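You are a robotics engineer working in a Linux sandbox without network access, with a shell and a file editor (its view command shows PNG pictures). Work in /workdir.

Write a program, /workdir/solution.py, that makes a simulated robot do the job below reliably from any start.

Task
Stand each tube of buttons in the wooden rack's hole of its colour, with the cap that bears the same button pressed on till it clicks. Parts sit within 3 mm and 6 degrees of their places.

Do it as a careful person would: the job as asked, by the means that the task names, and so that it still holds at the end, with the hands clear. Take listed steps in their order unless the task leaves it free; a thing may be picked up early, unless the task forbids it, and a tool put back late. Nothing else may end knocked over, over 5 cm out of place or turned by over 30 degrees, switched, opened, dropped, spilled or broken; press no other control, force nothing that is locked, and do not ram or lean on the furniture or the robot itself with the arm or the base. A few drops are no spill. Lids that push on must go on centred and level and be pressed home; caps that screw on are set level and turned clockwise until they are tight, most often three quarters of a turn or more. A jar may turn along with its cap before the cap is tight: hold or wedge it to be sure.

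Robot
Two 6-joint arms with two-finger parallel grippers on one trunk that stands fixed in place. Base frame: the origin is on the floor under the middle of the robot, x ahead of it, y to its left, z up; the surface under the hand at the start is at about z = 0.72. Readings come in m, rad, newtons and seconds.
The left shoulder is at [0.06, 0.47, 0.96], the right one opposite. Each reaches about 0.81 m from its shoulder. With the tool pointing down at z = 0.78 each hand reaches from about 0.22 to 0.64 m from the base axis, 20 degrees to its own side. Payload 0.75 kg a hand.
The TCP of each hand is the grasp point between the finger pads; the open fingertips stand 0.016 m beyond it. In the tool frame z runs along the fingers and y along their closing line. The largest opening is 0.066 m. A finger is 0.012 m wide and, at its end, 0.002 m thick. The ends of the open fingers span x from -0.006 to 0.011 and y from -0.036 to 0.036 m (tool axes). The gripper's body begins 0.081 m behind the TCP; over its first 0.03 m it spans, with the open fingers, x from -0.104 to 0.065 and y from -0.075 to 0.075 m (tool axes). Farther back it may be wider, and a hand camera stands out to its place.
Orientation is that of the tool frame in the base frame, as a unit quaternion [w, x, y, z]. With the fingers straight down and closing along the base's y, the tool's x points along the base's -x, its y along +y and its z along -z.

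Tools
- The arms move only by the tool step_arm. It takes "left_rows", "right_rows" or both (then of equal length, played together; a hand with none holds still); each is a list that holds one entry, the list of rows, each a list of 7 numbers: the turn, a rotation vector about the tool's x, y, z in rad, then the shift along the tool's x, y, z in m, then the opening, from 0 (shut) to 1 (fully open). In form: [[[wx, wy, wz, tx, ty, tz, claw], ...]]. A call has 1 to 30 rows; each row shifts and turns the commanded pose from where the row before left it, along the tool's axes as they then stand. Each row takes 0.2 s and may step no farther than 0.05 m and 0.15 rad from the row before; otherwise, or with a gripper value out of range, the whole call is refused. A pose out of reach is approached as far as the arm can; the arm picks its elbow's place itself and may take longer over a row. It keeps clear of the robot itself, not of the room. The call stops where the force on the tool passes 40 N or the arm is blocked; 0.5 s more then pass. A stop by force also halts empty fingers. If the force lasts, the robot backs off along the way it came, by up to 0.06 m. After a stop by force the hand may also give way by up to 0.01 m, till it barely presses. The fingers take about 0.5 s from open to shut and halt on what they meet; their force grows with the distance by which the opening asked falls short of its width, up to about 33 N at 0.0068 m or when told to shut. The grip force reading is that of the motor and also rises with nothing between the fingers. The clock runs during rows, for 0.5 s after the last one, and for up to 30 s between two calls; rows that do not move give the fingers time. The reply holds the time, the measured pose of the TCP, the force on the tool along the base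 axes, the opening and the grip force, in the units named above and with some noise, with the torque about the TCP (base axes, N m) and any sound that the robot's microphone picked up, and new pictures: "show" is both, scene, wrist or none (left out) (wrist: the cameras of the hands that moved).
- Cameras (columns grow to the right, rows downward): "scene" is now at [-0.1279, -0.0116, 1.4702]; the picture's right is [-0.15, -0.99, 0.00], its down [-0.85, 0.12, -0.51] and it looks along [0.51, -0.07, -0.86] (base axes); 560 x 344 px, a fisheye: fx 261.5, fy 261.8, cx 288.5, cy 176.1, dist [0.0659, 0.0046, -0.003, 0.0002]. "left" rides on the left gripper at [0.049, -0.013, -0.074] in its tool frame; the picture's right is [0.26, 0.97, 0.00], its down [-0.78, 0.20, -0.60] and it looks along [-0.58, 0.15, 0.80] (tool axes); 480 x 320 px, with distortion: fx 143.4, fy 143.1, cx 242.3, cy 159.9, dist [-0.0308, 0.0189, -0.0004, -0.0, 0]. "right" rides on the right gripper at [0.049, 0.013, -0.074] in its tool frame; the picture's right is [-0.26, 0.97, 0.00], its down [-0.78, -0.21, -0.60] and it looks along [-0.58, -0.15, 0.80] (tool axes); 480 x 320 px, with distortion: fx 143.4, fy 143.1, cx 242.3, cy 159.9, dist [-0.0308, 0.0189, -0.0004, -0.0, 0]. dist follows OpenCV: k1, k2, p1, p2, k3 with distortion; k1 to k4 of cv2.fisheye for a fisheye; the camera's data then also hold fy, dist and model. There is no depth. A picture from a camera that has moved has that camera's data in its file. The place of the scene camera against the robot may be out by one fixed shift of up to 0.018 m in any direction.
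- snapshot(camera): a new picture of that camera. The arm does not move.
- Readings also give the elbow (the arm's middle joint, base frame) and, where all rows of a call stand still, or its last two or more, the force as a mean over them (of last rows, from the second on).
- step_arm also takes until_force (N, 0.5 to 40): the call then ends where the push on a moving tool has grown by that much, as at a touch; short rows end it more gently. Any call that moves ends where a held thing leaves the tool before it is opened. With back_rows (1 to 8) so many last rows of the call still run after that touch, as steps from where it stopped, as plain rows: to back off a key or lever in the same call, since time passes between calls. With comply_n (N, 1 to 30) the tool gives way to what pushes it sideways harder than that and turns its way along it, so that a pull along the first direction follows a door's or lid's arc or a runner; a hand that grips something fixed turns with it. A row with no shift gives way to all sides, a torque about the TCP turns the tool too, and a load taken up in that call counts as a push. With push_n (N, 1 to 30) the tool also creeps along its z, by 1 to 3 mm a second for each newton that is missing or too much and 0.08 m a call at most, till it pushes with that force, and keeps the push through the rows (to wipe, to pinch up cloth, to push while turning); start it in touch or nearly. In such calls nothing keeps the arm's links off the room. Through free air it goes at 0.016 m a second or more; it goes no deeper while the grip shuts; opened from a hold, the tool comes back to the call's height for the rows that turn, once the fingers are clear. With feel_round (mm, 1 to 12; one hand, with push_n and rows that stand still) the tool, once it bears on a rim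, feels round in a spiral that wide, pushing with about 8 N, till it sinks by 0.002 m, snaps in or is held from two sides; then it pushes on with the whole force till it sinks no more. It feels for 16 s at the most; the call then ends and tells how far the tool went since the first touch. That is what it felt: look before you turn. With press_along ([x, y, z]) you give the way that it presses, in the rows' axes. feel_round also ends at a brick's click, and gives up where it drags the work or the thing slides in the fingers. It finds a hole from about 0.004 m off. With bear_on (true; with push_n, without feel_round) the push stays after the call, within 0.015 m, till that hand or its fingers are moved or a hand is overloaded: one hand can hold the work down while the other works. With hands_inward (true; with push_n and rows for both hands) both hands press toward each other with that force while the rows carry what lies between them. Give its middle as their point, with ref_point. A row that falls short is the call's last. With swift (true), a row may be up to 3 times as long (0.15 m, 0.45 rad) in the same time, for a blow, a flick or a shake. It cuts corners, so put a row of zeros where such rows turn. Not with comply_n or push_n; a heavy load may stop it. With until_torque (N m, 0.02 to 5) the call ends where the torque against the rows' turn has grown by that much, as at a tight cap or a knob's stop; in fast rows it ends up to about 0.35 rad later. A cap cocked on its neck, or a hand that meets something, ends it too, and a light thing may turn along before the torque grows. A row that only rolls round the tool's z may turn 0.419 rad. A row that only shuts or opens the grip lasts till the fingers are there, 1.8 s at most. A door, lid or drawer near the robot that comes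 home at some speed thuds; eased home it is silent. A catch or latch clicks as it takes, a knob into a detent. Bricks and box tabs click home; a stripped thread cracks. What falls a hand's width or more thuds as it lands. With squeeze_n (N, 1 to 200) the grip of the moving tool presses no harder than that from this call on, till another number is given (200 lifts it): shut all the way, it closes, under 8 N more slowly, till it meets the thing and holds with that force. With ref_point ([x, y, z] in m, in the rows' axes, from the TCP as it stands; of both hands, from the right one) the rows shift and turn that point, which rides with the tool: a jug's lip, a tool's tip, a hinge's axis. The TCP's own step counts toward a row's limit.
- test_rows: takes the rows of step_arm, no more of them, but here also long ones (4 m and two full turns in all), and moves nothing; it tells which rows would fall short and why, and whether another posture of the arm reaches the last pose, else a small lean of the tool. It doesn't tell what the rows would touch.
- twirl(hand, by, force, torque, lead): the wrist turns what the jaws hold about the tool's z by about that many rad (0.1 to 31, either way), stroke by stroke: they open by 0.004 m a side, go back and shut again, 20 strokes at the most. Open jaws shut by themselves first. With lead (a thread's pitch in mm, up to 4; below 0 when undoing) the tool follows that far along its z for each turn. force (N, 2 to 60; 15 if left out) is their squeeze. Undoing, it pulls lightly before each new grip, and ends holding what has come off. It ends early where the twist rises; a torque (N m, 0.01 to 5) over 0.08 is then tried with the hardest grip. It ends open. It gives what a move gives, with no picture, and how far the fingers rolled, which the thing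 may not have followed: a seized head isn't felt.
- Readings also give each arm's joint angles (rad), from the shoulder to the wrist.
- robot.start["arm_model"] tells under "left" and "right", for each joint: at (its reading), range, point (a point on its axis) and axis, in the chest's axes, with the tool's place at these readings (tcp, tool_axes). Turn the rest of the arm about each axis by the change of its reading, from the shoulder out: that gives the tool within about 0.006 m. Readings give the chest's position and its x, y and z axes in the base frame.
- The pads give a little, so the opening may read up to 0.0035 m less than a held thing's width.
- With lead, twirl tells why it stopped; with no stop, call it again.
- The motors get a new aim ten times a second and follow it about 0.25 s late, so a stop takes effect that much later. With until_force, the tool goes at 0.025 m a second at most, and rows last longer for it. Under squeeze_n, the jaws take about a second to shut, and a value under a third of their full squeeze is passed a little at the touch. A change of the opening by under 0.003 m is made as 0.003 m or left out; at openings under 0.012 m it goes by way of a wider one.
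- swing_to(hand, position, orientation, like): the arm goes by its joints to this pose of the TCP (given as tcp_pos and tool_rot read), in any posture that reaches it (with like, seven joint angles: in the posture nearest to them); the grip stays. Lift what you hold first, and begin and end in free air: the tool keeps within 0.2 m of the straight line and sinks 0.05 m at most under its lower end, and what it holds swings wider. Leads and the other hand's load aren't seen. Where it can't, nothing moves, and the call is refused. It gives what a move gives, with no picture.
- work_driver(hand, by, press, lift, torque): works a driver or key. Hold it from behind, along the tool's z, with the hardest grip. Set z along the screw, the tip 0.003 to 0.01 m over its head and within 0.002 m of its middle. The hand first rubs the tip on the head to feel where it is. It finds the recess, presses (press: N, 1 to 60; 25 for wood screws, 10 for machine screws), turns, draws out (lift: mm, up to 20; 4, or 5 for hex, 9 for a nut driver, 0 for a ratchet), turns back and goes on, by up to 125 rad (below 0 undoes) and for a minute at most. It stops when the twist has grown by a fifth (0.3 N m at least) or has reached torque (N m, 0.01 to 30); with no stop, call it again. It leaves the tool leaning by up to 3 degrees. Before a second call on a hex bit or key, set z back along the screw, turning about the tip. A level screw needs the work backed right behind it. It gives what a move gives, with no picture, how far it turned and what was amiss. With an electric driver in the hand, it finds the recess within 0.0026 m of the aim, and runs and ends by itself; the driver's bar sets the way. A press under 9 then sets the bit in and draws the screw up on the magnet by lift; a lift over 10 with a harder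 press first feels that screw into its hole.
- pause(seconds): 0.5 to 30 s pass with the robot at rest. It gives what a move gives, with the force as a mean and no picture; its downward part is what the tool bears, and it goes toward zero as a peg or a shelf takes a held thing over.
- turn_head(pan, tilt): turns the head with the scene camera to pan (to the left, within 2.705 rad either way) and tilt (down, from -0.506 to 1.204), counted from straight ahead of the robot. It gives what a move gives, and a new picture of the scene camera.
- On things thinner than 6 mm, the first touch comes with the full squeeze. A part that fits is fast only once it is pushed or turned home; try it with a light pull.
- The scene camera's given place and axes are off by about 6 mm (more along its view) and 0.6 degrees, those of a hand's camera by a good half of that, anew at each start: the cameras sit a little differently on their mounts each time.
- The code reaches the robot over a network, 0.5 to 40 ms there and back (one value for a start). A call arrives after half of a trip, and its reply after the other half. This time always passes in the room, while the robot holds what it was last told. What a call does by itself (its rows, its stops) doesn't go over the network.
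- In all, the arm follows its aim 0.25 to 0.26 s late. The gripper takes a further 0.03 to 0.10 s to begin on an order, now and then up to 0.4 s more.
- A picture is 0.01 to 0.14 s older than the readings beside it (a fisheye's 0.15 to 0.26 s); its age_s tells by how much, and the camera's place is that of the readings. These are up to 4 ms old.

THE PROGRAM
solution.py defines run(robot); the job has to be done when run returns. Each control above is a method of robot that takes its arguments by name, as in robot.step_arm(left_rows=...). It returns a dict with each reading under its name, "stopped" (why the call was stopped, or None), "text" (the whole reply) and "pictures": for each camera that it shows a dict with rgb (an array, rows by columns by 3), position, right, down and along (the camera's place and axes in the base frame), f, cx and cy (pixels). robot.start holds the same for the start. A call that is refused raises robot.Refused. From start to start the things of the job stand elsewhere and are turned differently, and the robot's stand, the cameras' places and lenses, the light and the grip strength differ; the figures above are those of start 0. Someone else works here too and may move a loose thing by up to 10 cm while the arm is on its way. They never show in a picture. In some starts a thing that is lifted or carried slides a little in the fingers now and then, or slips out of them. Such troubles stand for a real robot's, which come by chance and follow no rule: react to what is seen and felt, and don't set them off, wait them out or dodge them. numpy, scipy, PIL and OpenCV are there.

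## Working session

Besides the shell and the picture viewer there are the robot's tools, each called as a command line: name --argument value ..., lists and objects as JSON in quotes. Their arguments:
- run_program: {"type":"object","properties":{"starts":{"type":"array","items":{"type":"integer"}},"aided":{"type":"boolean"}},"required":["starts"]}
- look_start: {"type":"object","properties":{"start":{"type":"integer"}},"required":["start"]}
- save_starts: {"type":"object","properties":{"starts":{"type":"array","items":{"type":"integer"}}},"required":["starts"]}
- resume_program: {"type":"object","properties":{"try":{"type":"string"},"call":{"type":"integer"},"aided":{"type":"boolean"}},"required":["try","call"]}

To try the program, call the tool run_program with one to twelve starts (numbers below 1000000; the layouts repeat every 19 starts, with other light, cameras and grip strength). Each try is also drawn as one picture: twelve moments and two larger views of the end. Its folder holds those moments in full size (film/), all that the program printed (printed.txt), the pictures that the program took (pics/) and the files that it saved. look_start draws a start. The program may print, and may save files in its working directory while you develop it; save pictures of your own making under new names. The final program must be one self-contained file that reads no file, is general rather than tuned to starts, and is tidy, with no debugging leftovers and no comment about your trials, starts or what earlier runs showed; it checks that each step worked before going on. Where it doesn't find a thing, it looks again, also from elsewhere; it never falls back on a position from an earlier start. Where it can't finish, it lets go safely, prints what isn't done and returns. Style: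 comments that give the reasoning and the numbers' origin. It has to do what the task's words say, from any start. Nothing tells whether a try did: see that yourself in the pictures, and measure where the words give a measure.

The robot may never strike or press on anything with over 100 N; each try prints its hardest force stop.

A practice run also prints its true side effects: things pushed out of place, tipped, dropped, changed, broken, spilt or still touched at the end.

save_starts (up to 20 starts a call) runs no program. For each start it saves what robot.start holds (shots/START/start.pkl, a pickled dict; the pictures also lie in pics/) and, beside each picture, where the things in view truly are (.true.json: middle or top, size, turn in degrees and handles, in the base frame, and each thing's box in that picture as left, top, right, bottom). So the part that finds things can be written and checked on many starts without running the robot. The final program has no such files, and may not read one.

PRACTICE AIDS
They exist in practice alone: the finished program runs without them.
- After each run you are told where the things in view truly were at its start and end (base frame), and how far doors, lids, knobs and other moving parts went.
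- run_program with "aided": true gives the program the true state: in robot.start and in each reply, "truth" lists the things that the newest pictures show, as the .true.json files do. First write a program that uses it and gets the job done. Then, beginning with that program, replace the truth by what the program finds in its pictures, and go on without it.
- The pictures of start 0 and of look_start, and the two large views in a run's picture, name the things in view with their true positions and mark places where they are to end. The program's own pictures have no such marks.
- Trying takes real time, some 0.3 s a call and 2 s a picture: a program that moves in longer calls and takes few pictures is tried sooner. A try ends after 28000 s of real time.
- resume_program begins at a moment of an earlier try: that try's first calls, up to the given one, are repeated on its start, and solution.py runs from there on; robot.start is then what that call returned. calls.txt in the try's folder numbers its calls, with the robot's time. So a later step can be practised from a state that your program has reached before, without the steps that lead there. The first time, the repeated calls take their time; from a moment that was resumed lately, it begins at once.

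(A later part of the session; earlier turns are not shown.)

```bash
cd /workdir; cat src/10_base.py src/15_view.py src/20_arm.py
```

```text
import cv2
import numpy as np
from scipy.ndimage import distance_transform_edt, maximum_filter
from scipy.optimize import linear_sum_assignment
from scipy.spatial.transform import Rotation

# ------------------------------------------------------------------ the things
# Sizes in metres, measured on the things themselves.
TABLE = 0.72
RACK_HALF = np.array([0.190, 0.042])
RACK_TOP = TABLE + 0.044
HOLE_U = (np.arange(7) - 3) * 0.052     # along the rack, from its middle
HOLE_V = 0.0098                         # across it, away from the label
HOLE_R = 0.0163
TUBE_R, TUBE_H = 0.015, 0.080
CAP_R, CAP_H = 0.0185, 0.016            # the height includes its button
BUTTON_R = 0.0117
HOLE_DEPTH = 0.030
MOUTH = RACK_TOP - HOLE_DEPTH + TUBE_H  # the top of a tube in the rack
CAP_DEPTH = 0.010                       # how far a cap goes over its tube
CLEAR = MOUTH + 0.026                   # things are carried this high, over the capped tubes
DECK_FRONT, DECK_TOP = 0.178, 0.833     # the robot's own deck, as test_rows keeps the hand off it
COLOURS = ("black", "blue", "green", "yellow", "orange", "red", "pink")
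# The buttons' hues with the table taken as white, and how far each may stray: about half
# the way to its neighbour. Black has none; it is known by being dark.
HUES = np.radians([222, 152, 49, 24, -3, -25])
HUE_PLAY = np.radians([28, 32, 14, 14, 14, 16])
UP = np.array([0.0, 0.0, 1.0])


class Trouble(Exception):
    """A step did not work out; the message says what was seen or felt."""


class Stopped(Trouble):
    """The robot ended a move early."""


class RackLost(Trouble):
    """The rack is not where it was measured."""


# -------------------------------------------------------------------- geometry
def rot(v):
    """Rotation matrix of a rotation vector."""
    return cv2.Rodrigues(np.array(v, float))[0]


def rotvec(R):
    return Rotation.from_matrix(R).as_rotvec()


def unit(v):
    return v / (np.linalg.norm(v, axis=-1, keepdims=True) + 1e-12)


def norm(v):
    return float(np.linalg.norm(v))


def at(xy, z):
    return np.array([xy[0], xy[1], z])


def tool_axes(heading, lean):
    """Fingers down, leaning towards `heading`, closing level; the camera is behind."""
    return rot([0, 0, heading]) @ rot([0, -lean, 0]) @ np.diag([-1.0, 1.0, -1.0])


def slopes(f, n):
    """Value and Jacobian of f at the origin of n variables."""
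    f0 = f(np.zeros(n))
    return f0, np.array([(f(e) - f0) / 1e-6 for e in np.eye(n) * 1e-6]).T


def ramp(x, low, high):
    return np.clip((x - low) / (high - low), 0, 1)


def grid(*axes):
    return np.stack(np.meshgrid(*axes, indexing="ij"), -1)


def block(*spans):
    """The corners of a box."""
    return grid(*spans).reshape(-1, 3)


def sample(image, uv, how=cv2.INTER_LINEAR):
    uv = uv.astype(np.float32)
    return cv2.remap(image, uv[..., 0], uv[..., 1], how, borderMode=cv2.BORDER_REPLICATE)


# -------------------------------------------------------------------- pictures
class View:
    """A picture, its lens, and the place `c` and axes `R` it was taken from."""

    def __init__(self, picture):
        self.lens = picture
        self.rgb = picture["rgb"].astype(np.float32)
        self.c = np.array(picture["position"], float)
        axes = np.array([picture["right"], picture["down"], picture["along"]]).T
        self.R = Rotation.from_matrix(axes).as_matrix()
        self.free = np.ones(self.rgb.shape[:2], bool)   # pixels that the robot does not hide

    def pixels(self, Y):
        """Pixels of points in the camera's axes; far outside for those out of sight."""
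        p, d = self.lens, [float(k) for k in self.lens["dist"]]
        z = np.maximum(Y[..., 2], 1e-4)
        x, y = np.clip(Y[..., 0] / z, -20, 20), np.clip(Y[..., 1] / z, -20, 20)
        r2 = x * x + y * y + 1e-12
        if p["model"] == "fisheye":
            t = np.arctan(np.sqrt(r2))
            t2 = t * t
            s = t * (1 + t2 * (d[0] + t2 * (d[1] + t2 * (d[2] + t2 * d[3])))) / np.sqrt(r2)
            u, v = x * s, y * s
        else:
            k = np.minimum(r2, 5.0)     # the polynomial holds only as far as the corners
            s = 1 + k * (d[0] + k * (d[1] + k * d[4]))
            u = x * s + 2 * d[2] * x * y + d[3] * (r2 + 2 * x * x)
            v = y * s + 2 * d[3] * x * y + d[2] * (r2 + 2 * y * y)
        return np.stack([p["f"] * u + p["cx"], p["fy"] * v + p["cy"]], -1)

    def project(self, X):
        return self.pixels((X - self.c) @ self.R)

    def read(self, image, uv):
        """The values of an image at the nearest pixels."""
        k = np.clip(uv + 0.5, 0, np.array(image.shape[1::-1]) - 1).astype(int)
        return image[k[..., 1], k[..., 0]]

    def sees(self, uv, border=3):
        inside = (uv > border) & (uv < np.array(self.free.shape[::-1]) - 1 - border)
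        return inside.all(-1) & self.read(self.free, uv)

    def cover(self, X, margin=2):
        """The pixels that a convex body with corners X covers."""
        Y = (X - self.c) @ self.R
        mask = np.zeros(self.free.shape, np.uint8)
        if Y[:, 2].max() > 0.005:
            Y[:, 2] = np.maximum(Y[:, 2], 0.005)
            hull = cv2.convexHull(np.int32(np.clip(self.pixels(Y) + 0.5, -4000, 4000)))
            cv2.fillConvexPoly(mask, hull, 1)
            if margin:
                cv2.polylines(mask, [hull], True, 1, 2 * margin)
        return mask > 0

    def find_colours(self):
        """How much each pixel looks like each of the buttons (black: how dark it is).

        The light and the camera tint the picture, so the bare table serves as white: of the
        table's pixels, the greyer half, which leaves out the wood and the buttons."""
        uv = self.project(block(np.arange(0.2, 0.66, 0.008), np.arange(-0.3, 0.6, 0.008), [TABLE]))
        uv = np.unique(uv[self.sees(uv)] // 6, axis=0) * 6 + 3
        table = self.read(self.rgb, uv) + 1 if len(uv) > 30 else self.rgb[self.free][::50] + 1
        table = table[table.max(1) >= 0.7 * np.median(table.max(1))]
        grey = table.min(1) / table.max(1)
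        rgb = cv2.GaussianBlur(self.rgb, (0, 0), 0.5) / np.median(table[grey >= np.median(grey)], 0)
        a, b = rgb @ np.float32([1, -0.5, -0.5]), rgb @ np.float32([0, 0.866, -0.866])
        value = rgb.max(2) + 0.05
        self.tint, self.hue = np.hypot(a, b) / value, np.arctan2(b, a)
        off = (self.hue[..., None] - HUES + np.pi) % (2 * np.pi) - np.pi
        # The tubes' milky wall leaves the buttons a tint of about 0.25; the table has under 0.08.
        colours = ramp(self.tint, 0.07, 0.25)[..., None] * np.exp(-(off / HUE_PLAY) ** 2)
        self.colours = np.dstack([-np.log(value) / 0.7, colours]).astype(np.float32)


def find_edges(image, layer, uv, n, reach):
    """Strongest rise of the image's layers along the normals n, within `reach` pixels of uv.

    Gives the edge points and their contrast, which is 0 where none lies in the stretch."""
    s, each = np.arange(-reach - 1, reach + 1.01, 0.25), np.arange(len(uv))
    line = uv[:, None] + s[:, None] * n[:, None]
    side = (n[:, ::-1] * [1, -1])[:, None]
    f = (sum(sample(image, line + k * side, cv2.INTER_CUBIC) for k in (-1, 0, 1)) / 3)[each, :, layer]
    rise, s = f[:, 6:] - f[:, :-6], s[3:-3]     # over 1.5 pixels, about the lens's blur
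    k = np.clip((rise * np.exp(-0.5 * (s / (1.5 * reach)) ** 2)).argmax(1), 1, len(s) - 2)
    a, b, c = (rise[each, k + j] for j in (-1, 0, 1))
    d = s[k] + 0.25 * np.clip(0.5 * (a - c) / np.minimum(a - 2 * b + c, -1e-6), -1, 1)
    return uv + d[:, None] * n, b * (np.abs(d) < reach)


def robust_fit(misses, y, prior, soft, noise):
    """Gauss-Newton on pixel misses (Cauchy, `soft` pixels) with a zero-mean prior (information).

    Gives the parameters, the information that the pixels alone hold, and the misses."""
    for _ in range(3):
        r, J = slopes(lambda e: misses(y + e), len(y))
        w = 1 / (1 + (r / soft) ** 2) / noise ** 2
        info = J.T @ (J * w[:, None])
        y = y - np.linalg.solve(info + prior, J.T @ (w * r) + prior @ y)
    return y, info, misses(y)


class Outline:
    """The edges of a body, to be laid on those of a picture by a shift and a turn.

    Each point X has a tangent T, a normal N to its lighter side, the one of the picture's
    `layers` that shows it, the least contrast that counts, a scatter and a bias in pixels, and
    in `slack` how many pixels it moves with each of a few unknowns, such as the blur."""

    def __init__(self, layers, X, T, N, layer, least, scatter, bias, slack):
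        self.layers, self.X, self.T, self.N, self.slack = np.float32(np.dstack(layers)), X, T, N, slack
        self.layer, self.least, self.scatter, self.bias = (
            np.broadcast_to(a, len(X)) for a in (layer, least, scatter, bias))

    def search(self, view, pivot, spread, use, stages, bonus=None):
        """Random search, ever narrower, for the move at which the edges `use` have most contrast.

        The move is a shift and a turn about the pivot, with the covariance `spread`. A stage
        gives its share of that spread, its number of tries, and how far to each side of an
        edge the picture is read."""
        X, N = np.float32(self.X[use] - pivot), np.float32(self.N[use])
        logs = np.log(cv2.GaussianBlur(self.layers, (0, 0), 1.0) + 12)
        logs[~view.free] = np.nan
        logs = np.pad(logs, ((1, 1), (1, 1), (0, 0)), constant_values=np.nan)
        top, rng = np.array(logs.shape[1::-1]) - 1, np.random.default_rng(0)
        root, best = np.linalg.cholesky(spread), np.zeros((1, 6))
        for share, count, apart in stages:
            y = best[rng.integers(len(best), size=count)] + share * rng.normal(size=(count, 6)) @ root.T
            y[:len(best)] = best
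            turns = np.float32(Rotation.from_rotvec(-y[:, 3:]).as_matrix() @ view.R)
            shifts = np.float32((pivot + y[:, None, :3] - view.c) @ view.R)
            sides = []
            for s in (apart, -apart):
                uv = np.clip(view.pixels((X + s * N) @ turns + shifts) + 1.5, 0, top).astype(int)
                sides.append(logs[uv[..., 1], uv[..., 0], self.layer[use]])
            # An edge counts for a contrast of up to 30 % and against the move when under 8 %.
            score = np.nansum(np.clip(sides[0] - sides[1], -0.3, 0.3) - 0.08, 1)
            score -= 0.1 * (np.linalg.solve(root, y.T) ** 2).sum(0)
            if bonus:
                score += bonus(lambda X: view.pixels((X - pivot) @ turns + shifts))
            best = y[np.argsort(-score)[:12]]
        return best[0]

    def fit(self, view, pivot, spread, y, reaches):
        """Refine a move to a part of a pixel. Gives it, the information that the picture holds
        on it, and which of the points are in sight and which lie on an edge."""
        y = np.r_[y, np.zeros(self.slack.shape[1])]
        prior = np.eye(len(y))
        prior[:6, :6] = np.linalg.inv(spread)
        info, found = 0 * prior, np.zeros(len(self.X), bool)

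        def project(X, y):
            return view.project(pivot + y[:3] + (X - pivot) @ rot(y[3:6]).T)

        for reach in reaches:
            uv = project(self.X, y)
            n = unit(project(self.X + 1e-4 * self.T, y) - uv)[:, ::-1] * [1, -1]
            scale = ((project(self.X + 1e-4 * self.N, y) - uv) * n).sum(1) * 10
            n *= np.sign(scale)[:, None]
            # Where a millimetre is under a quarter of a pixel, neighbouring edges run together.
            seen = view.sees(uv) & (np.abs(scale) > 0.25)
            offset = self.bias + self.slack @ y[6:]
            edge, contrast = find_edges(self.layers, self.layer, uv + offset[:, None] * n, n, reach)
            k = seen & (contrast > self.least)
            found[:] = False
            if k.sum() < 6:
                break
            y, info, r = robust_fit(
                lambda y: (((project(self.X[k], y) - edge[k]) * n[k]).sum(1) + self.bias[k] + self.slack[k] @ y[6:])
                / self.scatter[k], y, prior, reach / 1.8, 1.0)
            found[k] = np.abs(r) < 1.1
            self.r = np.full(len(k), np.nan); self.r[k] = r * self.scatter[k]; self.uv = project(self.X, y); self.y = y  # DEV
        info = info[:6, :6] - info[:6, 6:] @ np.linalg.solve(info[6:, 6:] + prior[6:, 6:], info[6:, :6])
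        return y[:6], info, seen, found


# ---------------------------------------------------------------------- an arm
JOINTS = [0, 1, 3, 4, 5, 6]     # the third of the seven readings is not a joint
OPEN = 0.066
STIFFNESS = np.array([100, 135, 220, 55, 55, 55])   # N m/rad: motor torque over its lag


class Arm:
    """Kinematics of one arm, and moves to true poses that allow for the joints' friction."""

    def __init__(self, job, side):
        start = job.robot.start
        model, chest = start["arm_model"][side], np.array(start["chest position"])
        self.job, self.side = job, side
        self.zero = np.array(model["at"])[JOINTS]
        self.range = np.array(model["range"])[JOINTS]
        self.points = np.array(model["point"])[JOINTS] + chest
        self.axes = unit(np.array(model["axis"])[JOINTS])
        self.tcp = np.array(model["tcp"]) + chest
        self.tool = Rotation.from_matrix(np.array(model["tool_axes"]).T).as_matrix()
        self.shoulder = self.points[1]
        self.sign = np.sign(self.shoulder[1])
        self.links = np.linalg.norm(np.diff([*self.points[[1, 2, 4]], self.tcp], axis=0), axis=1)
        self.shape, rates = slopes(lambda e: self.angles(*self.chain(self.zero + e)[:2]), 6)
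        self.sense = np.sign(np.diag(rates))
        view = View(start["pictures"][side])
        self.eye = self.tool.T @ (view.c - self.tcp), self.tool.T @ view.R
        # Its errors in the job's calibration: 6 joint zeros, the foot's shift and turn,
        # the camera's shift and turn on its mount.
        first = 3 if side == "left" else 21
        self.errors = slice(first, first + 18)
        self.q = self.zero.copy()
        self.aim = self.zero.copy()         # the joint angles last commanded
        self.sent = self.tcp, self.tool     # the same as a pose, which the rows go on from
        self.gap = self.opening = OPEN
        self.force, self.elbow = np.zeros(3), np.array(start[side + "_elbow"])
        self.way = np.zeros(6)              # the way each joint last turned
        # How far the aim must lead each joint to turn it down or up (rad), learnt as it moves.
        self.lead = np.array([[-3, 3], [-32, 11], [-6, 7], [-4, 4], [-8, 1], [-5, 5]]) * 1e-3

    def chain(self, q):
        """TCP, tool axes and Jacobian of the flawless arm."""
        R, t, axes, points = np.eye(3), np.zeros(3), [], []
        for axis, point, turn in zip(self.axes, self.points, q - self.zero):
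            axes.append(R @ axis)
            points.append(R @ point + t)
            R = R @ rot(axis * turn)
            t = points[-1] - R @ point
        p = R @ self.tcp + t
        return p, R @ self.tool, np.vstack([np.cross(axes, p - np.array(points)).T, np.transpose(axes)])

    def angles(self, p, R):
        """Swing, rise, elbow, roll, bend and twist of the flawless arm; NaN out of reach."""
        z, (upper, fore, hand) = R[..., 2], self.links
        w = p - hand * z - self.shoulder
        d = np.linalg.norm(w, axis=-1)
        with np.errstate(invalid="ignore"):
            elbow = np.arccos((d * d - upper ** 2 - fore ** 2) / (2 * upper * fore))
        swing = np.arctan2(w[..., 1], w[..., 0])
        rise = np.arcsin(w[..., 2] / d) + np.arctan2(fore * np.sin(elbow), upper + fore * np.cos(elbow))
        level = np.stack([np.cos(swing), np.sin(swing), 0 * swing], -1)
        forearm = np.cos(rise - elbow)[..., None] * level + np.sin(rise - elbow)[..., None] * UP
        hinge, wrist = np.cross(UP, level), np.cross(forearm, z)
        roll = np.arctan2((np.cross(hinge, wrist) * forearm).sum(-1), (hinge * wrist).sum(-1))
        twist = np.arctan2((wrist * R[..., 0]).sum(-1), (wrist * R[..., 1]).sum(-1))
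        return np.stack([swing, rise, elbow, roll, np.arccos((forearm * z).sum(-1)), twist], -1)

    def true(self, q, e=None):
        e = self.job.state[self.errors] if e is None else e
        p, R, J = self.chain(q + e[:6])
        Q = rot(e[9:12])
        return self.shoulder + Q @ (p - self.shoulder) + e[6:9], Q @ R, J

    def pose(self):
        return self.true(self.q)[:2]

    def where(self, point):
        p, R = self.pose()
        return p + R @ point

    def camera(self, q, e):
        p, R, _ = self.true(q, e)
        return p + R @ (self.eye[0] + e[12:15]), R @ rot(e[15:18]) @ self.eye[1]

    def solve(self, p, R):
        """Joint readings that truly give these poses; NaN for those out of reach."""
        e = self.job.state[self.errors]
        Q = rot(e[9:12])
        angles = self.angles(self.shoulder + (p - self.shoulder - e[6:9]) @ Q, Q.T @ R)
        q = (self.zero + self.sense * (angles - self.shape) - e[:6] + np.pi) % (2 * np.pi) - np.pi
        inside = (q > self.range[:, 0] + 0.05) & (q < self.range[:, 1] - 0.05)
        return np.where(inside.all(-1, keepdims=True), q, np.nan)

    def reach(self, p, R):
        q = self.solve(p, R)
        if np.isnan(q).any():
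            raise Trouble(f"the {self.side} arm cannot reach {np.round(p, 3)}")
        return q

    def read(self, reply):
        """Take in the readings; the TCP's are finer than the joints', so it corrects them."""
        q = np.array(reply[self.side + "_joint angles"])[JOINTS]
        p, _, J = self.chain(q)
        self.q = q + np.linalg.pinv(J[:3]) @ (reply[self.side + "_tcp_pos"] - p)
        self.gap = reply[self.side + "_finger_gap"]
        self.force, self.elbow = np.array(reply[self.side + "_ft_force"]), np.array(reply[self.side + "_elbow"])

    def bearing(self, p):
        return np.arctan2(p[1] - self.shoulder[1], p[0] - self.shoulder[0])

    def load(self, q):
        """Factors on the leads: the shoulder's friction grows with the weight's lever."""
        p, R, _ = self.chain(q)
        factors = np.ones((6, 2))
        factors[1, 0] = (norm((p - 0.7 * self.links[2] * R[:, 2] - self.shoulder)[:2]) / 0.56) ** 1.3
        return factors

    def led(self, q, way):
        """The aim at which the joints, turning the given ways, come to rest at q."""
        lead = self.lead * self.load(q)
        return q + lead.mean(1) + way * (lead[:, 1] - lead[:, 0]) / 2

    def send(self, aims):
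        """Command these joint angles, one to a row, split where a row would be too long."""
        rows, claw = [], float(self.opening / OPEN)
        for aim in aims:
            (p0, R0), (p1, R1) = self.sent, self.chain(aim)[:2]
            turn = rotvec(R0.T @ R1)
            n = int(max(norm(p1 - p0) / 0.048, norm(turn) / 0.145)) + 1
            rows += [[*(turn / n).tolist(), *((R0 @ rot(turn * k / n)).T @ (p1 - p0) / n).tolist(), claw]
                     for k in range(n)]
            self.sent, self.aim = (p1, R1), aim
        for k in range(0, len(rows), 30):
            reply = self.job.call("step_arm", **{self.side + "_rows": [rows[k:k + 30]]})
            if reply["stopped"]:
                self.aim, self.sent = self.q.copy(), self.chain(self.q)[:2]
                raise Stopped(reply["stopped"])

    def follow(self, path, learn=True):
        """Drag the joints along a path: each aim leads its joint in the way that it turns."""
        aims, start, was = [], self.q, self.q.copy()
        self.way = np.zeros(6)
        for q in path:
            turning = np.abs(q - was) > 0.0012      # less than this the joints do not resolve
            self.way[turning] = np.sign(q - was)[turning]
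            was[turning] = q[turning]
            aims.append(self.led(was, self.way))
        self.send(aims)
        if learn:
            steady = (path[-1] - [start, *path][max(len(path) - 3, 0)]) * self.way > 0.004
            for j in np.nonzero(steady & (np.abs(self.q - start) > 0.008))[0]:
                k = int(self.way[j] > 0)
                seen = (self.aim - self.q)[j] / self.load(self.q)[j, k]
                self.lead[j, k] += 0.15 * np.clip(seen - self.lead[j, k], -0.008, 0.008)

    def move(self, p, R, step=0.02, learn=True):
        """Go straight to a pose at `step` metres a row, easing in so as not to overshoot."""
        p0, R0 = self.pose()
        turn = rotvec(R @ R0.T)
        n = int(max(norm(p - p0) / step, norm(turn) / (4 * step))) + 1
        parts = np.r_[1:n, [n - 0.4, n - 0.1] if step > 0.008 else [], n] / n
        self.follow([self.reach(p0 + k * (p - p0), rot(k * turn) @ R0) for k in parts], learn)

    def swing(self, p, R):
        """Go to a pose by the joints, so that the wrist never straightens, at an even height."""
        q0, q1, z0 = self.q, self.reach(p, R), self.pose()[0][2]
        n = int((np.abs(q1 - q0) / [0.06, 0.06, 0.09, 0.11, 0.11, 0.11]).max()) + 3
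        path = []
        for k in 0.5 - 0.5 * np.cos(np.arange(1, n + 1) / n * np.pi):
            q = q0 + k * (q1 - q0)
            here, axes, _ = self.true(q)
            even = self.solve(at(here, z0 + k * (p[2] - z0)), axes)
            path.append(q if np.isnan(even).any() else even)
        self.follow(path)

    def settle(self, target, R, point, across=0.001, upright=0.003):
        """Correct till `point` (in the tool's axes) is at the target, within the tolerances."""
        for _ in range(5):
            here, axes, J = self.true(self.q)
            miss = np.r_[target - here - axes @ point, rotvec(R @ axes.T)]
            if norm(miss[:2]) < across and abs(miss[2]) < upright and norm(miss[3:]) < 0.025:
                return
            # The big joints stick at steps of about 2 mrad. Those that are within a step stay
            # put, and the wrist makes up for them at the cost of a fraction of a degree.
            J[:3] += np.cross(J[3:].T, axes @ point).T
            weight = np.array([1, 1, across / upright, 0.03, 0.03, 0.03])
            use = np.abs(np.linalg.solve(J, miss)) > [0.0016, 0.003, 0.003, 0, 0, 0.008]
            turn = np.zeros(6)
            turn[use] = np.linalg.lstsq(J[:, use] * weight[:, None], miss * weight, rcond=None)[0]
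            way = np.sign(turn) * (np.abs(turn) > 0.001)
            # A joint that fell short is already at the end of its dead band: push on from there.
            aim = np.where(way == self.way, self.aim + 0.7 * turn, self.led(self.q + turn, way))
            self.way = np.where(way == 0, self.way, way)
            self.send([np.where(way == 0, self.aim, aim)])

    def lower(self, xy, R, point, z, gain, most, force=0):
        """Bring `point` down the plumb line at xy towards the height z, yielding its height
        after each small step. Where it is held up, press harder by `gain` newtons a step.

        An aim that merely lay deeper would also push outwards, as the joints differ in
        stiffness; so each joint is given the lag that makes its share of a plumb force."""
        fix, now, step = np.zeros(6), self.where(point)[2], 0 if force else 0.0028
        for _ in range(25):
            q = self.reach(at(xy, now - step) - R @ point, R)
            J = self.true(q)[2]
            rising = J[2] + np.cross(J[3:].T, R @ point)[:, 2]
            way = np.clip(np.linalg.solve(J, -np.eye(6)[2]) / 0.5, -1, 1)
            self.send([self.led(q, way) + fix - force * rising / STIFFNESS])
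            was, now = now, self.where(point)[2]
            yield now
            fix = np.clip(fix + 0.5 * (self.reach(at(xy, now) - R @ point, R) - self.q), -0.015, 0.015)
            if was - now < 0.0008:
                force, step = force + gain, 0.0005
            if now < z or force > most:
                return

    def relax(self):
        """Stop pressing, without moving."""
        self.way = np.zeros(6)
        self.send([self.led(self.q, self.way)])

    def grip(self, opening):
        self.opening = min(opening, OPEN)
        self.send([self.aim] * 2)
```

```bash
cd /workdir; cat src/30_rack.py src/35_find.py
```

```text
# ------------------------------------------------- calibration against the rack
HOLE, PATCH, LABEL, RIM, STRIP = range(5)
# Blur moves each kind of edge by a part of a pixel, most where a thin white strip makes it.
EDGE_BIAS = np.array([-0.36, -0.12, -0.44, -0.11, -0.65])


def rack_outline():
    """Points on the edges of the rack's top, normals to their lighter side, and their kinds."""
    rows = []

    def line(a, b, n, kind, count):
        z = 0.0 if kind == RIM else 0.00055     # the label's thickness
        rows.extend((*np.add(a, np.subtract(b, a) * t), z, *n, 0, kind)
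                    for t in (np.arange(count) + 0.5) / count)

    for u in HOLE_U:
        for a in np.arange(24) * np.pi / 12:
            n = np.cos(a), np.sin(a)
            rows.append((u + HOLE_R * n[0], HOLE_V + HOLE_R * n[1], -0.0003, *n, 0, HOLE))
        u += 0.0004
        line((u - 0.018, -0.028), (u + 0.018, -0.028), (0, -1), PATCH, 6)
        line((u - 0.018, -0.0148), (u + 0.018, -0.0148), (0, 1), STRIP, 6)
        for s in (-1, 1):
            line((u + s * 0.0206, -0.025), (u + s * 0.0206, -0.018), (s, 0), PATCH, 3)
    line((-0.18, -0.0132), (0.18, -0.0132), (0, -1), LABEL, 40)
    line((-0.18, -0.0389), (0.18, -0.0389), (0, 1), LABEL, 40)
    line((-0.185, 0.0418), (0.185, 0.0418), (0, 1), RIM, 60)
    for s in (-1, 1):
        line((s * 0.1845, -0.035), (s * 0.1845, -0.016), (-s, 0), LABEL, 5)
        line((s * 0.1893, -0.005), (s * 0.1893, 0.038), (s, 0), RIM, 10)
    rows = np.array(rows)
    return rows[:, :3], rows[:, 3:6], rows[:, 6].astype(int)


RACK_X, RACK_N, RACK_KIND = rack_outline()


def patches(o, Q):
    """Three points on each of the label's coloured patches."""
    return o + grid(HOLE_U, [-0.012, 0, 0.012]) @ [Q[:, 0], Q[:, 0]] - 0.0215 * Q[:, 1]


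def fit_rack(view, o, Q, spread, order):
    """The rack's shift and turn about the camera, and their information; None if no match."""
    N = RACK_N @ Q.T
    # Holes differ from wood in red, patches from white in their weakest colour, wood in blue.
    layers, layer = (view.rgb[..., 0], view.rgb.min(2), view.rgb[..., 2]), np.array([0, 1, 2, 2, 1])
    outline = Outline(layers, o + RACK_X @ Q.T, np.cross(UP, N), N, layer[RACK_KIND], 7, 0.45,
                      EDGE_BIAS[RACK_KIND], 0.2 * np.eye(5)[RACK_KIND])
    ends = RACK_N[:, 1] == 0
    use = (RACK_KIND != STRIP) & (ends | (np.arange(len(N)) % 2 == 0) & (RACK_KIND != PATCH))

    def colours_agree(project):
        """One hole is like the next; only the label tells them apart."""
        uv = project(patches(o, Q).reshape(-1, 3))
        own = view.read(view.colours, uv)[..., np.arange(21), np.repeat(order, 3)]
        return ((np.clip(own, 0, 1) - 0.3) * view.sees(uv)).sum(-1)

    stages = [(1.2, 8000, 0.006), (0.5, 2000, 0.005), (0.25, 2000, 0.004), (0.12, 2000, 0.003), (0.06, 2000, 0.002)]
    if np.trace(spread) < 0.02 ** 2:
        stages = [(share, 400, apart) for share, _, apart in stages[::2]]
    y = outline.search(view, view.c, spread, use, stages, colours_agree)
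    y, info, seen, found = outline.fit(view, view.c, spread, y, (3, 2, 1.5, 1.2))
    view.match = found.sum(), seen.sum()  # DEV
    agree = colours_agree(lambda X: view.project(view.c + y[:3] + (X - view.c) @ rot(y[3:]).T))
    return (y, info) if found.sum() >= max(35, 0.5 * seen.sum()) and agree > -1 else None


def fit_fingertips(view, arm, e, spread):
    """The camera's shift and turn on its mount, from the outline of the two fingertips."""
    # Corners of a tip's outline: x, y beyond the finger's inner face, z.
    corners = np.array([[11.2, 5.65, 4], [8.85, 0, 16], [-1.3, -0.1, 16], [-6.8, 1.3, 0]]) * 1e-3
    X, T = [], []
    for s in (-1, 1):
        V = (corners + [0, arm.gap / 2, 0]) * [1, s, 1]
        X += [V[i] + t * (V[i + 1] - V[i]) for i in range(3) for t in np.linspace(0.2, 0.85, 6)]
        T += [s * (V[i + 1] - V[i]) for i in range(3) for _ in range(6)]
    X, T = np.array(X), np.array(T)

    def project(X, y):
        return view.pixels((X - arm.eye[0] - e[:3] - y[:3]) @ (rot(e[3:] + y[3:]) @ arm.eye[1]))

    uv = project(X, np.zeros(6))
    n = unit(project(X + 0.01 * T, np.zeros(6)) - uv)[:, ::-1] * [-1, 1]
    bright = view.rgb.max(2)
    logs = np.log(cv2.GaussianBlur(bright, (0, 0), 1.0) + 10)
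    shifts = block(*[np.arange(-12, 13) * 0.001] * 3)
    uv = project(X - shifts[:, None], np.zeros(6))
    score = np.clip(sample(logs, uv + 2 * n) - sample(logs, uv - 2 * n), -0.6, 0.6).sum(1)
    y = np.r_[shifts[score.argmax()], 0, 0, 0]
    for reach in (2.5, 1.5):
        edge, contrast = find_edges(cv2.merge([bright] * 3), 0, project(X, y), n, reach)
        k = contrast > 12
        if k.sum() < 26:
            return None
        y, info, r = robust_fit(lambda y: ((project(X[k], y) - edge[k]) * n[k]).sum(1),
                                y, np.linalg.inv(spread), reach / 3, 1.0)
    return (y, info) if (np.abs(r) < 0.7).sum() >= 26 else None


def finger_hull(gap, s, grow=0.0):
    """Corners of a finger in the tool's axes: a wedge that widens towards the gripper's body."""
    sections = ((0.016, -0.002, 0.009, 0.002), (-0.01, -0.009, 0.015, 0.012),
                (-0.035, -0.015, 0.021, 0.019), (-0.062, -0.021, 0.026, 0.024))
    return np.array([[x, s * (gap / 2 + y), z + grow] for z, back, front, thick in sections
                     for x in (back - grow, front + grow) for y in (-grow, thick + grow)])


class Robot:
    """The two arms with their cameras, calibrated against the rack as the work goes on."""

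    def __init__(self, robot):
        self.robot = robot
        self.arms = [Arm(self, "left"), Arm(self, "right")]
        # The state is the rack's x, y and heading, then each arm's errors (see Arm). The spreads
        # follow the data sheet: degrees in the wrist, millimetres at the TCP and on the mount.
        arm = [0.015] * 3 + [0.06, 0.06, 0.03] + [0.010] * 3 + [0.006] * 3 + [0.004] * 3 + [0.005] * 3
        self.state = np.zeros(39)
        self.spread = np.diag(np.r_[0.018, 0.018, 0.03, arm, arm] ** 2)
        self.order = list(range(7))     # the colour of each hole; read from the label later
        self.heard = ""

    def call(self, name, **arguments):
        reply = getattr(self.robot, name)(**arguments)
        for arm in self.arms:
            if arm.side + "_joint angles" in reply:
                arm.read(reply)
        self.heard += "".join(line for line in reply.get("text", "").splitlines() if line.startswith("heard"))
        return reply

    def rack(self, state=None):
        x, y, heading = (self.state if state is None else state)[:3]
        return np.array([x, y, RACK_TOP]), rot([0, 0, heading])

    def hole(self, k):
        o, Q = self.rack()
        return o + Q @ [HOLE_U[k], HOLE_V, 0]

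    def snapshot(self, arm):
        """A picture from the hand at rest, placed by the calibration, with the fingers masked."""
        view = View(self.call("snapshot", camera=arm.side)["pictures"][arm.side])
        view.arm, view.q = arm, arm.q.copy()
        self.place(view)
        for s in (-1, 1):
            view.free &= ~view.cover(view.tcp + finger_hull(arm.gap, s, 0.0008) @ view.tool.T)
        view.find_colours()
        return view

    def rise(self, arm, z):
        p, R = arm.pose()
        if p[2] < z - 0.004:
            arm.move(at(p, z), R)

    def park(self, arm):
        """Out of the other arm's way and the head's sight, high above the table's end."""
        p = np.array([0.33, 0.42 * arm.sign, 1.02])
        if norm(arm.pose()[0] - p) > 0.04:
            self.rise(arm, CLEAR + 0.03)
            arm.swing(p, tool_axes(arm.bearing(p), 0))

    def go(self, arm, p, R):
        """Over everything to a pose above the table."""
        self.park(self.arms[arm is self.arms[0]])
        self.rise(arm, min(p[2], CLEAR + 0.03))
        arm.swing(p, R)

    def place(self, view):
        view.c, view.R = view.arm.camera(view.q, self.state[view.arm.errors])
        view.tcp, view.tool, _ = view.arm.true(view.q)

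    def absorb(self, miss, which, noise, info):
        """Iterated Kalman update. `miss(state)` is the measured less the predicted value, with
        information `info`, blurred by the covariance `noise`; it depends on the entries `which`."""
        gain = info @ np.linalg.inv(np.eye(len(info)) + noise @ info)
        before, x = self.state, self.state.copy()
        pick = np.eye(len(x))[:, which]
        for _ in range(3):
            r, J = slopes(lambda e: miss(x + pick @ e), len(which))
            H = -J @ pick.T
            K = self.spread @ H.T @ gain @ np.linalg.inv(np.eye(len(r)) + H @ self.spread @ H.T @ gain)
            x = before + K @ (r + H @ (x - before))
        self.state, self.spread = x, self.spread - K @ H @ self.spread
        self.spread = (self.spread + self.spread.T) / 2

    def see_fingertips(self, view):
        which = np.arange(39)[view.arm.errors][12:]
        e, spread = self.state[which], self.spread[np.ix_(which, which)]
        fit = fit_fingertips(view, view.arm, e, spread)
        if fit is None:
            return False
        y, info = fit
        seen = e + y + np.linalg.pinv(info, 1e-9) @ np.linalg.solve(spread, y)     # less the prior's pull
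        self.absorb(lambda x: seen - x[which], which, np.diag([0.0005] * 3 + [0.002] * 3) ** 2, info)
        return True

    def see_rack(self, view):
        """Match the rack in a hand's picture and improve the calibration by it."""
        arm, (o, Q) = view.arm, self.rack()
        which = np.r_[0:3, arm.errors]
        pick = np.eye(39)[:, which]
        self.place(view)

        def move(state):
            """How the rack would seem shifted and turned about the camera in another state."""
            (c, R), (o1, Q1) = arm.camera(view.q, state[arm.errors]), self.rack(state)
            back = view.R @ R.T
            return np.r_[back @ (o1 + Q1 @ Q.T @ (view.c - o) - c), rotvec(back @ Q1 @ Q.T)]

        H = slopes(lambda e: move(self.state + pick @ e), len(which))[1] @ pick.T
        noise = np.diag([0.0004] * 3 + [0.002] * 3) ** 2        # what the arm's model leaves out
        spread = H @ self.spread @ H.T + noise
        fit = fit_rack(view, o, Q, spread, self.order)
        if fit is None:
            return False
        y, info = fit
        view.fix = y  # DEV
        y = y + np.linalg.pinv(info, 1e-9) @ np.linalg.solve(spread, y)
        self.absorb(lambda x: y - move(x), which, noise, info)
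        self.place(view)
        return True


# ------------------------------------------------------------ finding the things
PITCH = 0.003
CELLS = grid(np.arange(0.186, 0.72, PITCH), np.arange(-0.60, 0.68, PITCH), [TABLE])[:, :, 0]


def ring(radius, z, n, start=0.0, end=2 * np.pi):
    a = start + (np.arange(n) + 0.5) / n * (end - start)
    return np.c_[radius * np.cos(a), radius * np.sin(a), np.full(n, z)]


def facing(camera, foot, axis=UP):
    """Axes (as rows) at a thing's foot: away from the camera, across, and along the thing."""
    across = unit(np.cross(axis, foot - camera))
    return np.stack([np.cross(across, axis), across, axis + 0 * across], -2)


def drum(x, y, radius, top, bottom=TABLE):
    return [x, y, 0] + np.vstack([ring(radius, bottom, 12), ring(radius, top, 12)])


def rack_in_scene(view):
    """The rack's x, y and heading, by a drawing of it laid on a plan view of the table, and the
    colour of each hole; None if it is not there."""
    plan = sample(view.rgb, view.project(CELLS + (RACK_TOP - TABLE) * UP))
    plan = np.log(np.pad(plan, ((70, 70), (0, 0), (0, 0)), "edge") + 20)
    plan -= cv2.GaussianBlur(plan, (0, 0), 30)
    steps, best = np.arange(-66, 67) * PITCH, (-1,)
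    for heading in np.radians(np.arange(-130, -49, 1.5)):
        u, v = np.moveaxis(grid(steps, steps) @ rot([0, 0, heading])[:2, :2], -1, 0)
        beside = np.abs(u[..., None] - HOLE_U).min(-1)
        drawing = np.where(((v > -0.039) & (v < -0.013))[..., None], [230, 230, 225], [185, 150, 95])
        drawing[(np.abs(v + 0.0215) < 0.0066) & (beside < 0.0206)] = 130
        drawing[np.hypot(beside, v - HOLE_V) < HOLE_R] = 55, 40, 20
        drawing[(np.abs(u) > RACK_HALF[0]) | (v > RACK_HALF[1])] = 185
        mask = np.float32((np.abs(u) < RACK_HALF[0] + 0.006) & (np.abs(v - 0.004) < RACK_HALF[1] + 0.004))
        drawing = np.log(cv2.GaussianBlur(np.float32(drawing), (0, 0), 0.9) + 20)
        score = np.nan_to_num(cv2.matchTemplate(plan, drawing, cv2.TM_CCOEFF_NORMED, mask=mask), 0, 0, 0, 0)
        i, j = np.unravel_index(score.argmax(), score.shape)
        best = max(best, (score[i, j], CELLS[0, 0, 0] + (i - 4) * PITCH, CELLS[0, 0, 1] + (j + 66) * PITCH, heading))
    view.likeness = best[0]  # DEV
    if best[0] < 0.55:      # the rack itself scores about 0.9
        return None
    # The drawing fits nearly as well one hole farther on; the label's seven colours decide.
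    Q, readings = rot([0, 0, best[3]]), []
    for shift in (0, -1, 1):
        o = at(best[1:3], RACK_TOP) + shift * (HOLE_U[1] - HOLE_U[0]) * Q[:, 0]
        uv = view.project(patches(o, Q))
        colours = view.read(view.colours, uv)
        colours[..., 0] -= 4 * np.maximum(view.read(view.tint, uv) - 0.15, 0)
        colours = np.clip(colours, 0, 1).mean(1)
        order = linear_sum_assignment(-colours)[1]
        readings.append((colours[range(7), order].sum() - 0.3 * abs(shift), [*o[:2], best[3]], list(order)))
    view.readings = readings  # DEV
    merit, *found = max(readings)
    return found if merit > 3 else None


# Points in the axes of `facing`: those that must have the buttons' colour, in groups that must
# each have it, and last those round about that must not.
PATTERNS = {
    "cap": [np.r_[ring(0.007, 0.0155, 6), ring(0.003, 0.0155, 2)], ring(0.0175, 0.0135, 10)],
    "tube": [np.r_[ring(0.007, 0.078, 6), ring(0.003, 0.078, 2)],
             block([-0.004], [-0.006, 0, 0.006], [0.042, 0.055]), block([-0.004], [-0.006, 0, 0.006], [0.014, 0.028]),
             np.r_[block([0], [-0.02, 0.02], [0.02, 0.045, 0.07]), ring(0.021, 0.08, 2, -1, 1), ring(0.021, 0, 2, 2, 4.3)]]}


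def screen(view, rack, posts):
    """For each pixel, how far off (in plan) the nearest known thing stands that it shows."""
    depth = np.where(view.free, np.inf, 0)
    depth[view.cover(block([-0.3, DECK_FRONT], [-0.7, 0.7], [DECK_TOP - 0.02, DECK_TOP]))
          & (view.c[0] < DECK_FRONT)] = 0
    solids = [drum(*post) for post in posts]
    solids += [rack[0] + block([u, u + 0.038], [-0.042, 0.042], [TABLE - RACK_TOP, 0]) @ rack[1].T
               for u in np.arange(-5, 5) * 0.038]
    for X in solids:
        depth = np.where(view.cover(X, 1), np.minimum(depth, norm((X.mean(0) - view.c)[:2])), depth)
    return depth


def likeness(view, kind, feet, depth):
    """How much it looks as if a thing of each colour stood at each foot, 0 to 1; NaN if hidden."""
    axes, far = facing(view.c, feet), np.linalg.norm((feet - view.c)[:, :2], axis=1)[:, None]
    means = []
    for k, points in enumerate(PATTERNS[kind]):
        uv = view.project(feet[:, None] + points @ axes)
        seen = view.sees(uv, 1) & (view.read(depth, uv) > far - 0.01)
        colours = sample(view.colours[..., :4], uv), sample(view.colours[..., 4:], uv)
        colours = np.concatenate(colours, -1)
        if k < len(PATTERNS[kind]) - 1:
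            colours[..., 0] -= 4 * np.maximum(view.read(view.tint, uv) - 0.15, 0)    # dark, but coloured
        count = np.where(seen.mean(1) > 0.35, seen.sum(1), np.nan)
        means.append((colours * seen[..., None]).sum(1) / count[:, None])
    return np.clip(np.fmin.reduce(means[:-1]) + 0 * means[0] - means[-1], 0, 1)


def votes(view, kind, depth):
    """What one picture says for (above 0) or against a thing of each colour in each cell."""
    top = CELLS + PATTERNS[kind][0][0, 2] * UP
    uv = view.project(top)
    du, dv = np.gradient(uv, PITCH, axis=(0, 1))
    pixels = np.abs(du[..., 0] * dv[..., 1] - du[..., 1] * dv[..., 0]) * np.pi * BUTTON_R ** 2
    # A button of a few pixels runs together with what lies round it, and is placed badly.
    weight = ramp(pixels, 6, 24) if view.lens["model"] == "fisheye" else ramp(pixels, 15, 90)
    weight *= view.sees(uv, 2) & (view.read(depth, uv) > np.linalg.norm((top - view.c)[..., :2], axis=-1) - 0.01)
    score = np.zeros(CELLS.shape[:2] + (7,), np.float32)
    cells = np.nonzero((weight > 0) & (view.read(view.colours.max(2), uv) > 0.2))
    for k in range(0, len(cells[0]), 20000):
        part = cells[0][k:k + 20000], cells[1][k:k + 20000]
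        score[part] = np.nan_to_num(likeness(view, kind, CELLS[part], depth))
    score = cv2.GaussianBlur(cv2.dilate(score, np.ones((3, 3))), (0, 0), 1.0)
    return (score - 0.15) * weight[..., None]


# The edges of a cap and a tube, as measured in pictures of them: an arc on the far side (0) or
# the near one (pi), or the two flanks (None); radius; heights; whether the inside is the lighter.
# A tube's clear wall shows, faintly, against its own shadow and anything dark.
EDGES = {
    "cap": [(0, 0.0121, [0.0156], False), (np.pi, 0.0120, [0.0141], False),      # the button
            (np.pi, 0.0184, [0.0130], True), (np.pi, 0.0184, [0.0], True), (None, 0.0185, [0.002, 0.012], True)],
    "tube": [(0, 0.0119, [0.0788], False), (np.pi, 0.0142, [0.0802], False),     # top button, rim
             (np.pi, 0.0121, [0.0032], False), (None, 0.0125, [0.008, 0.07], False),     # the stack
             (np.pi, 0.0147, [0.0], True), (None, 0.0150, [0.003, 0.05], True)]}         # the wall


def fit_thing(view, thing, foot, axis, pivot, spread):
    """Foot and axis of a tube or a cap near the given ones, and the share of each edge that is seen.

    `spread` is the covariance of its shift and its turn about the pivot."""
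    A = facing(view.c, foot, axis)
    rows, off = [], abs((foot - view.c) @ A[0])
    for group, (side, radius, heights, lighter) in enumerate(EDGES[thing.kind]):
        flank = np.pi / 2 + np.arcsin(min(radius / off, 0.9))    # where the line of sight grazes it
        if side is None:
            X = np.vstack([ring(radius, z, 2, -2 * flank, 2 * flank) for z in np.linspace(*heights, 8)])
        else:
            half = flank if side == 0 else np.pi - flank if lighter or thing.kind == "cap" else 0.9
            X = ring(radius, heights[0], 18 if side == 0 else 14, side - half, side + half)
        N = unit(X * [1, 1, 0])
        rows += [(*x, *(UP if side is None else np.cross(UP, n)), *n, lighter, group) for x, n in zip(X, N)]
    rows = np.array(rows)
    X, T, radial = foot + rows[:, :3] @ A, rows[:, 3:6] @ A, rows[:, 6:9] @ A
    lighter, group = rows[:, 9] > 0, rows[:, 10].astype(int)
    N = unit(np.cross(T, X - view.c))       # square to the line of sight, so that it holds edge-on too
    N *= np.sign((N * (radial + 0.3 * np.where(group == 0, 1, -1)[:, None] * axis)).sum(1))[:, None]
    slack, scatter = 0.3 * np.eye(6)[group], np.where(lighter, 0.6, 0.5)
    if thing.kind == "tube":        # each button lies off the middle by about a millimetre
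        millimetre = np.linalg.norm(view.project(X + 0.001 * N) - view.project(X), axis=1)
        slack = np.c_[slack, *(N @ A[:2].T * (millimetre * (group == k))[:, None] for k in (0, 2))]
        scatter = np.where(group == 3, 1.1 * millimetre, scatter)
    # The buttons are darker than white in their weakest colour; their own hue is taken as
    # darker still, so that they stand out against dark things as well.
    weakest, k = view.rgb.min(2), COLOURS.index(thing.colour)
    own = view.rgb.mean(2) if k == 0 else \
        (weakest + 12) * np.exp(-1.5 * view.tint * np.maximum(np.cos(view.hue - HUES[k - 1]), 0) ** 4)
    outline = Outline((own, weakest, weakest), X, T, N * np.where(lighter, -1, 1)[:, None], lighter.astype(int),
                      np.where(lighter, 4, 7), scatter, 0, slack)
    y, step = np.zeros(6), 1.3 * norm(foot - view.c) / view.lens["f"]
    if np.trace(spread[:3, :3]) > 0.002 ** 2:
        y = outline.search(view, pivot, spread, group >= 0, [(1.3, 2500, 1.3 * step), (0.5, 600, step), (0.2, 400, 0.8 * step)])
    y, info, seen, found = outline.fit(view, pivot, spread, y, (2.0, 1.5, 1.2))
    view.outline, view.info = outline, info  # DEV
    shares = np.bincount(group, found) / np.maximum(np.bincount(group, seen), 0.5 * np.bincount(group))
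    return pivot + y[:3] + rot(y[3:]) @ (foot - pivot), rot(y[3:]) @ axis, shares


def standing(within):
    """The spread of a thing that stands on the table, whose height is known to a millimetre."""
    return np.diag([within, within, 0.001, 0.003, 0.003, 0.003]) ** 2


def hide_holes(view, rack):
    """The holes' rims look like a tube's foot, so they are left out of a picture."""
    mask = np.zeros(view.free.shape, np.uint8)
    for u in HOLE_U:
        uv = view.project(rack[0] + (ring(HOLE_R, 0, 32) + [u, HOLE_V, 0]) @ rack[1].T)
        if np.abs(uv).max() < 1000:
            cv2.polylines(mask, [np.int32(uv + 0.5)], True, 1, 3)
    view.free = view.free & (mask == 0)


class Clutter:
    """The other things on the table: cubes that lie before something coloured or before an
    edge in most of the pictures that show them. Shadows are soft and do not count."""
    SIZE = 2 * PITCH

    def __init__(self, views, depths):
        cubes = CELLS[::2, ::2, None] + (np.arange(10)[:, None] + 0.5) * self.SIZE * UP
        seen, taken = np.zeros((2,) + cubes.shape[:3])
        for view, depth in zip(views, depths):
            light = np.log(cv2.GaussianBlur(view.rgb.mean(2), (0, 0), 0.8) + 10)
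            marked = (cv2.morphologyEx(light, cv2.MORPH_GRADIENT, np.ones((3, 3))) > 0.17) | (view.tint > 0.2)
            uv = view.project(cubes)
            weight = view.sees(uv) * (view.read(cv2.erode(np.float32(depth), np.ones((5, 5))), uv) > 9)
            weight = weight * ramp(np.linalg.norm(cubes - view.c, axis=-1), 0.5, 0.3)
            seen += weight
            taken += weight * view.read(marked, uv)
        full = taken > 0.65 * seen + 0.4
        full &= np.logical_and.accumulate(maximum_filter(full, (3, 3, 1)), 2)     # nothing floats
        full = np.pad(full, ((0, 0), (0, 0), (0, 4)))
        self.room = (distance_transform_edt(~full) - 0.5) * self.SIZE if full.any() else np.ones(full.shape)

    def distance(self, X):
        k = np.clip((X - CELLS[0, 0]) / self.SIZE + [0.5, 0.5, 0], 0, np.array(self.room.shape) - 1).astype(int)
        return self.room[k[..., 0], k[..., 1], k[..., 2]]
```

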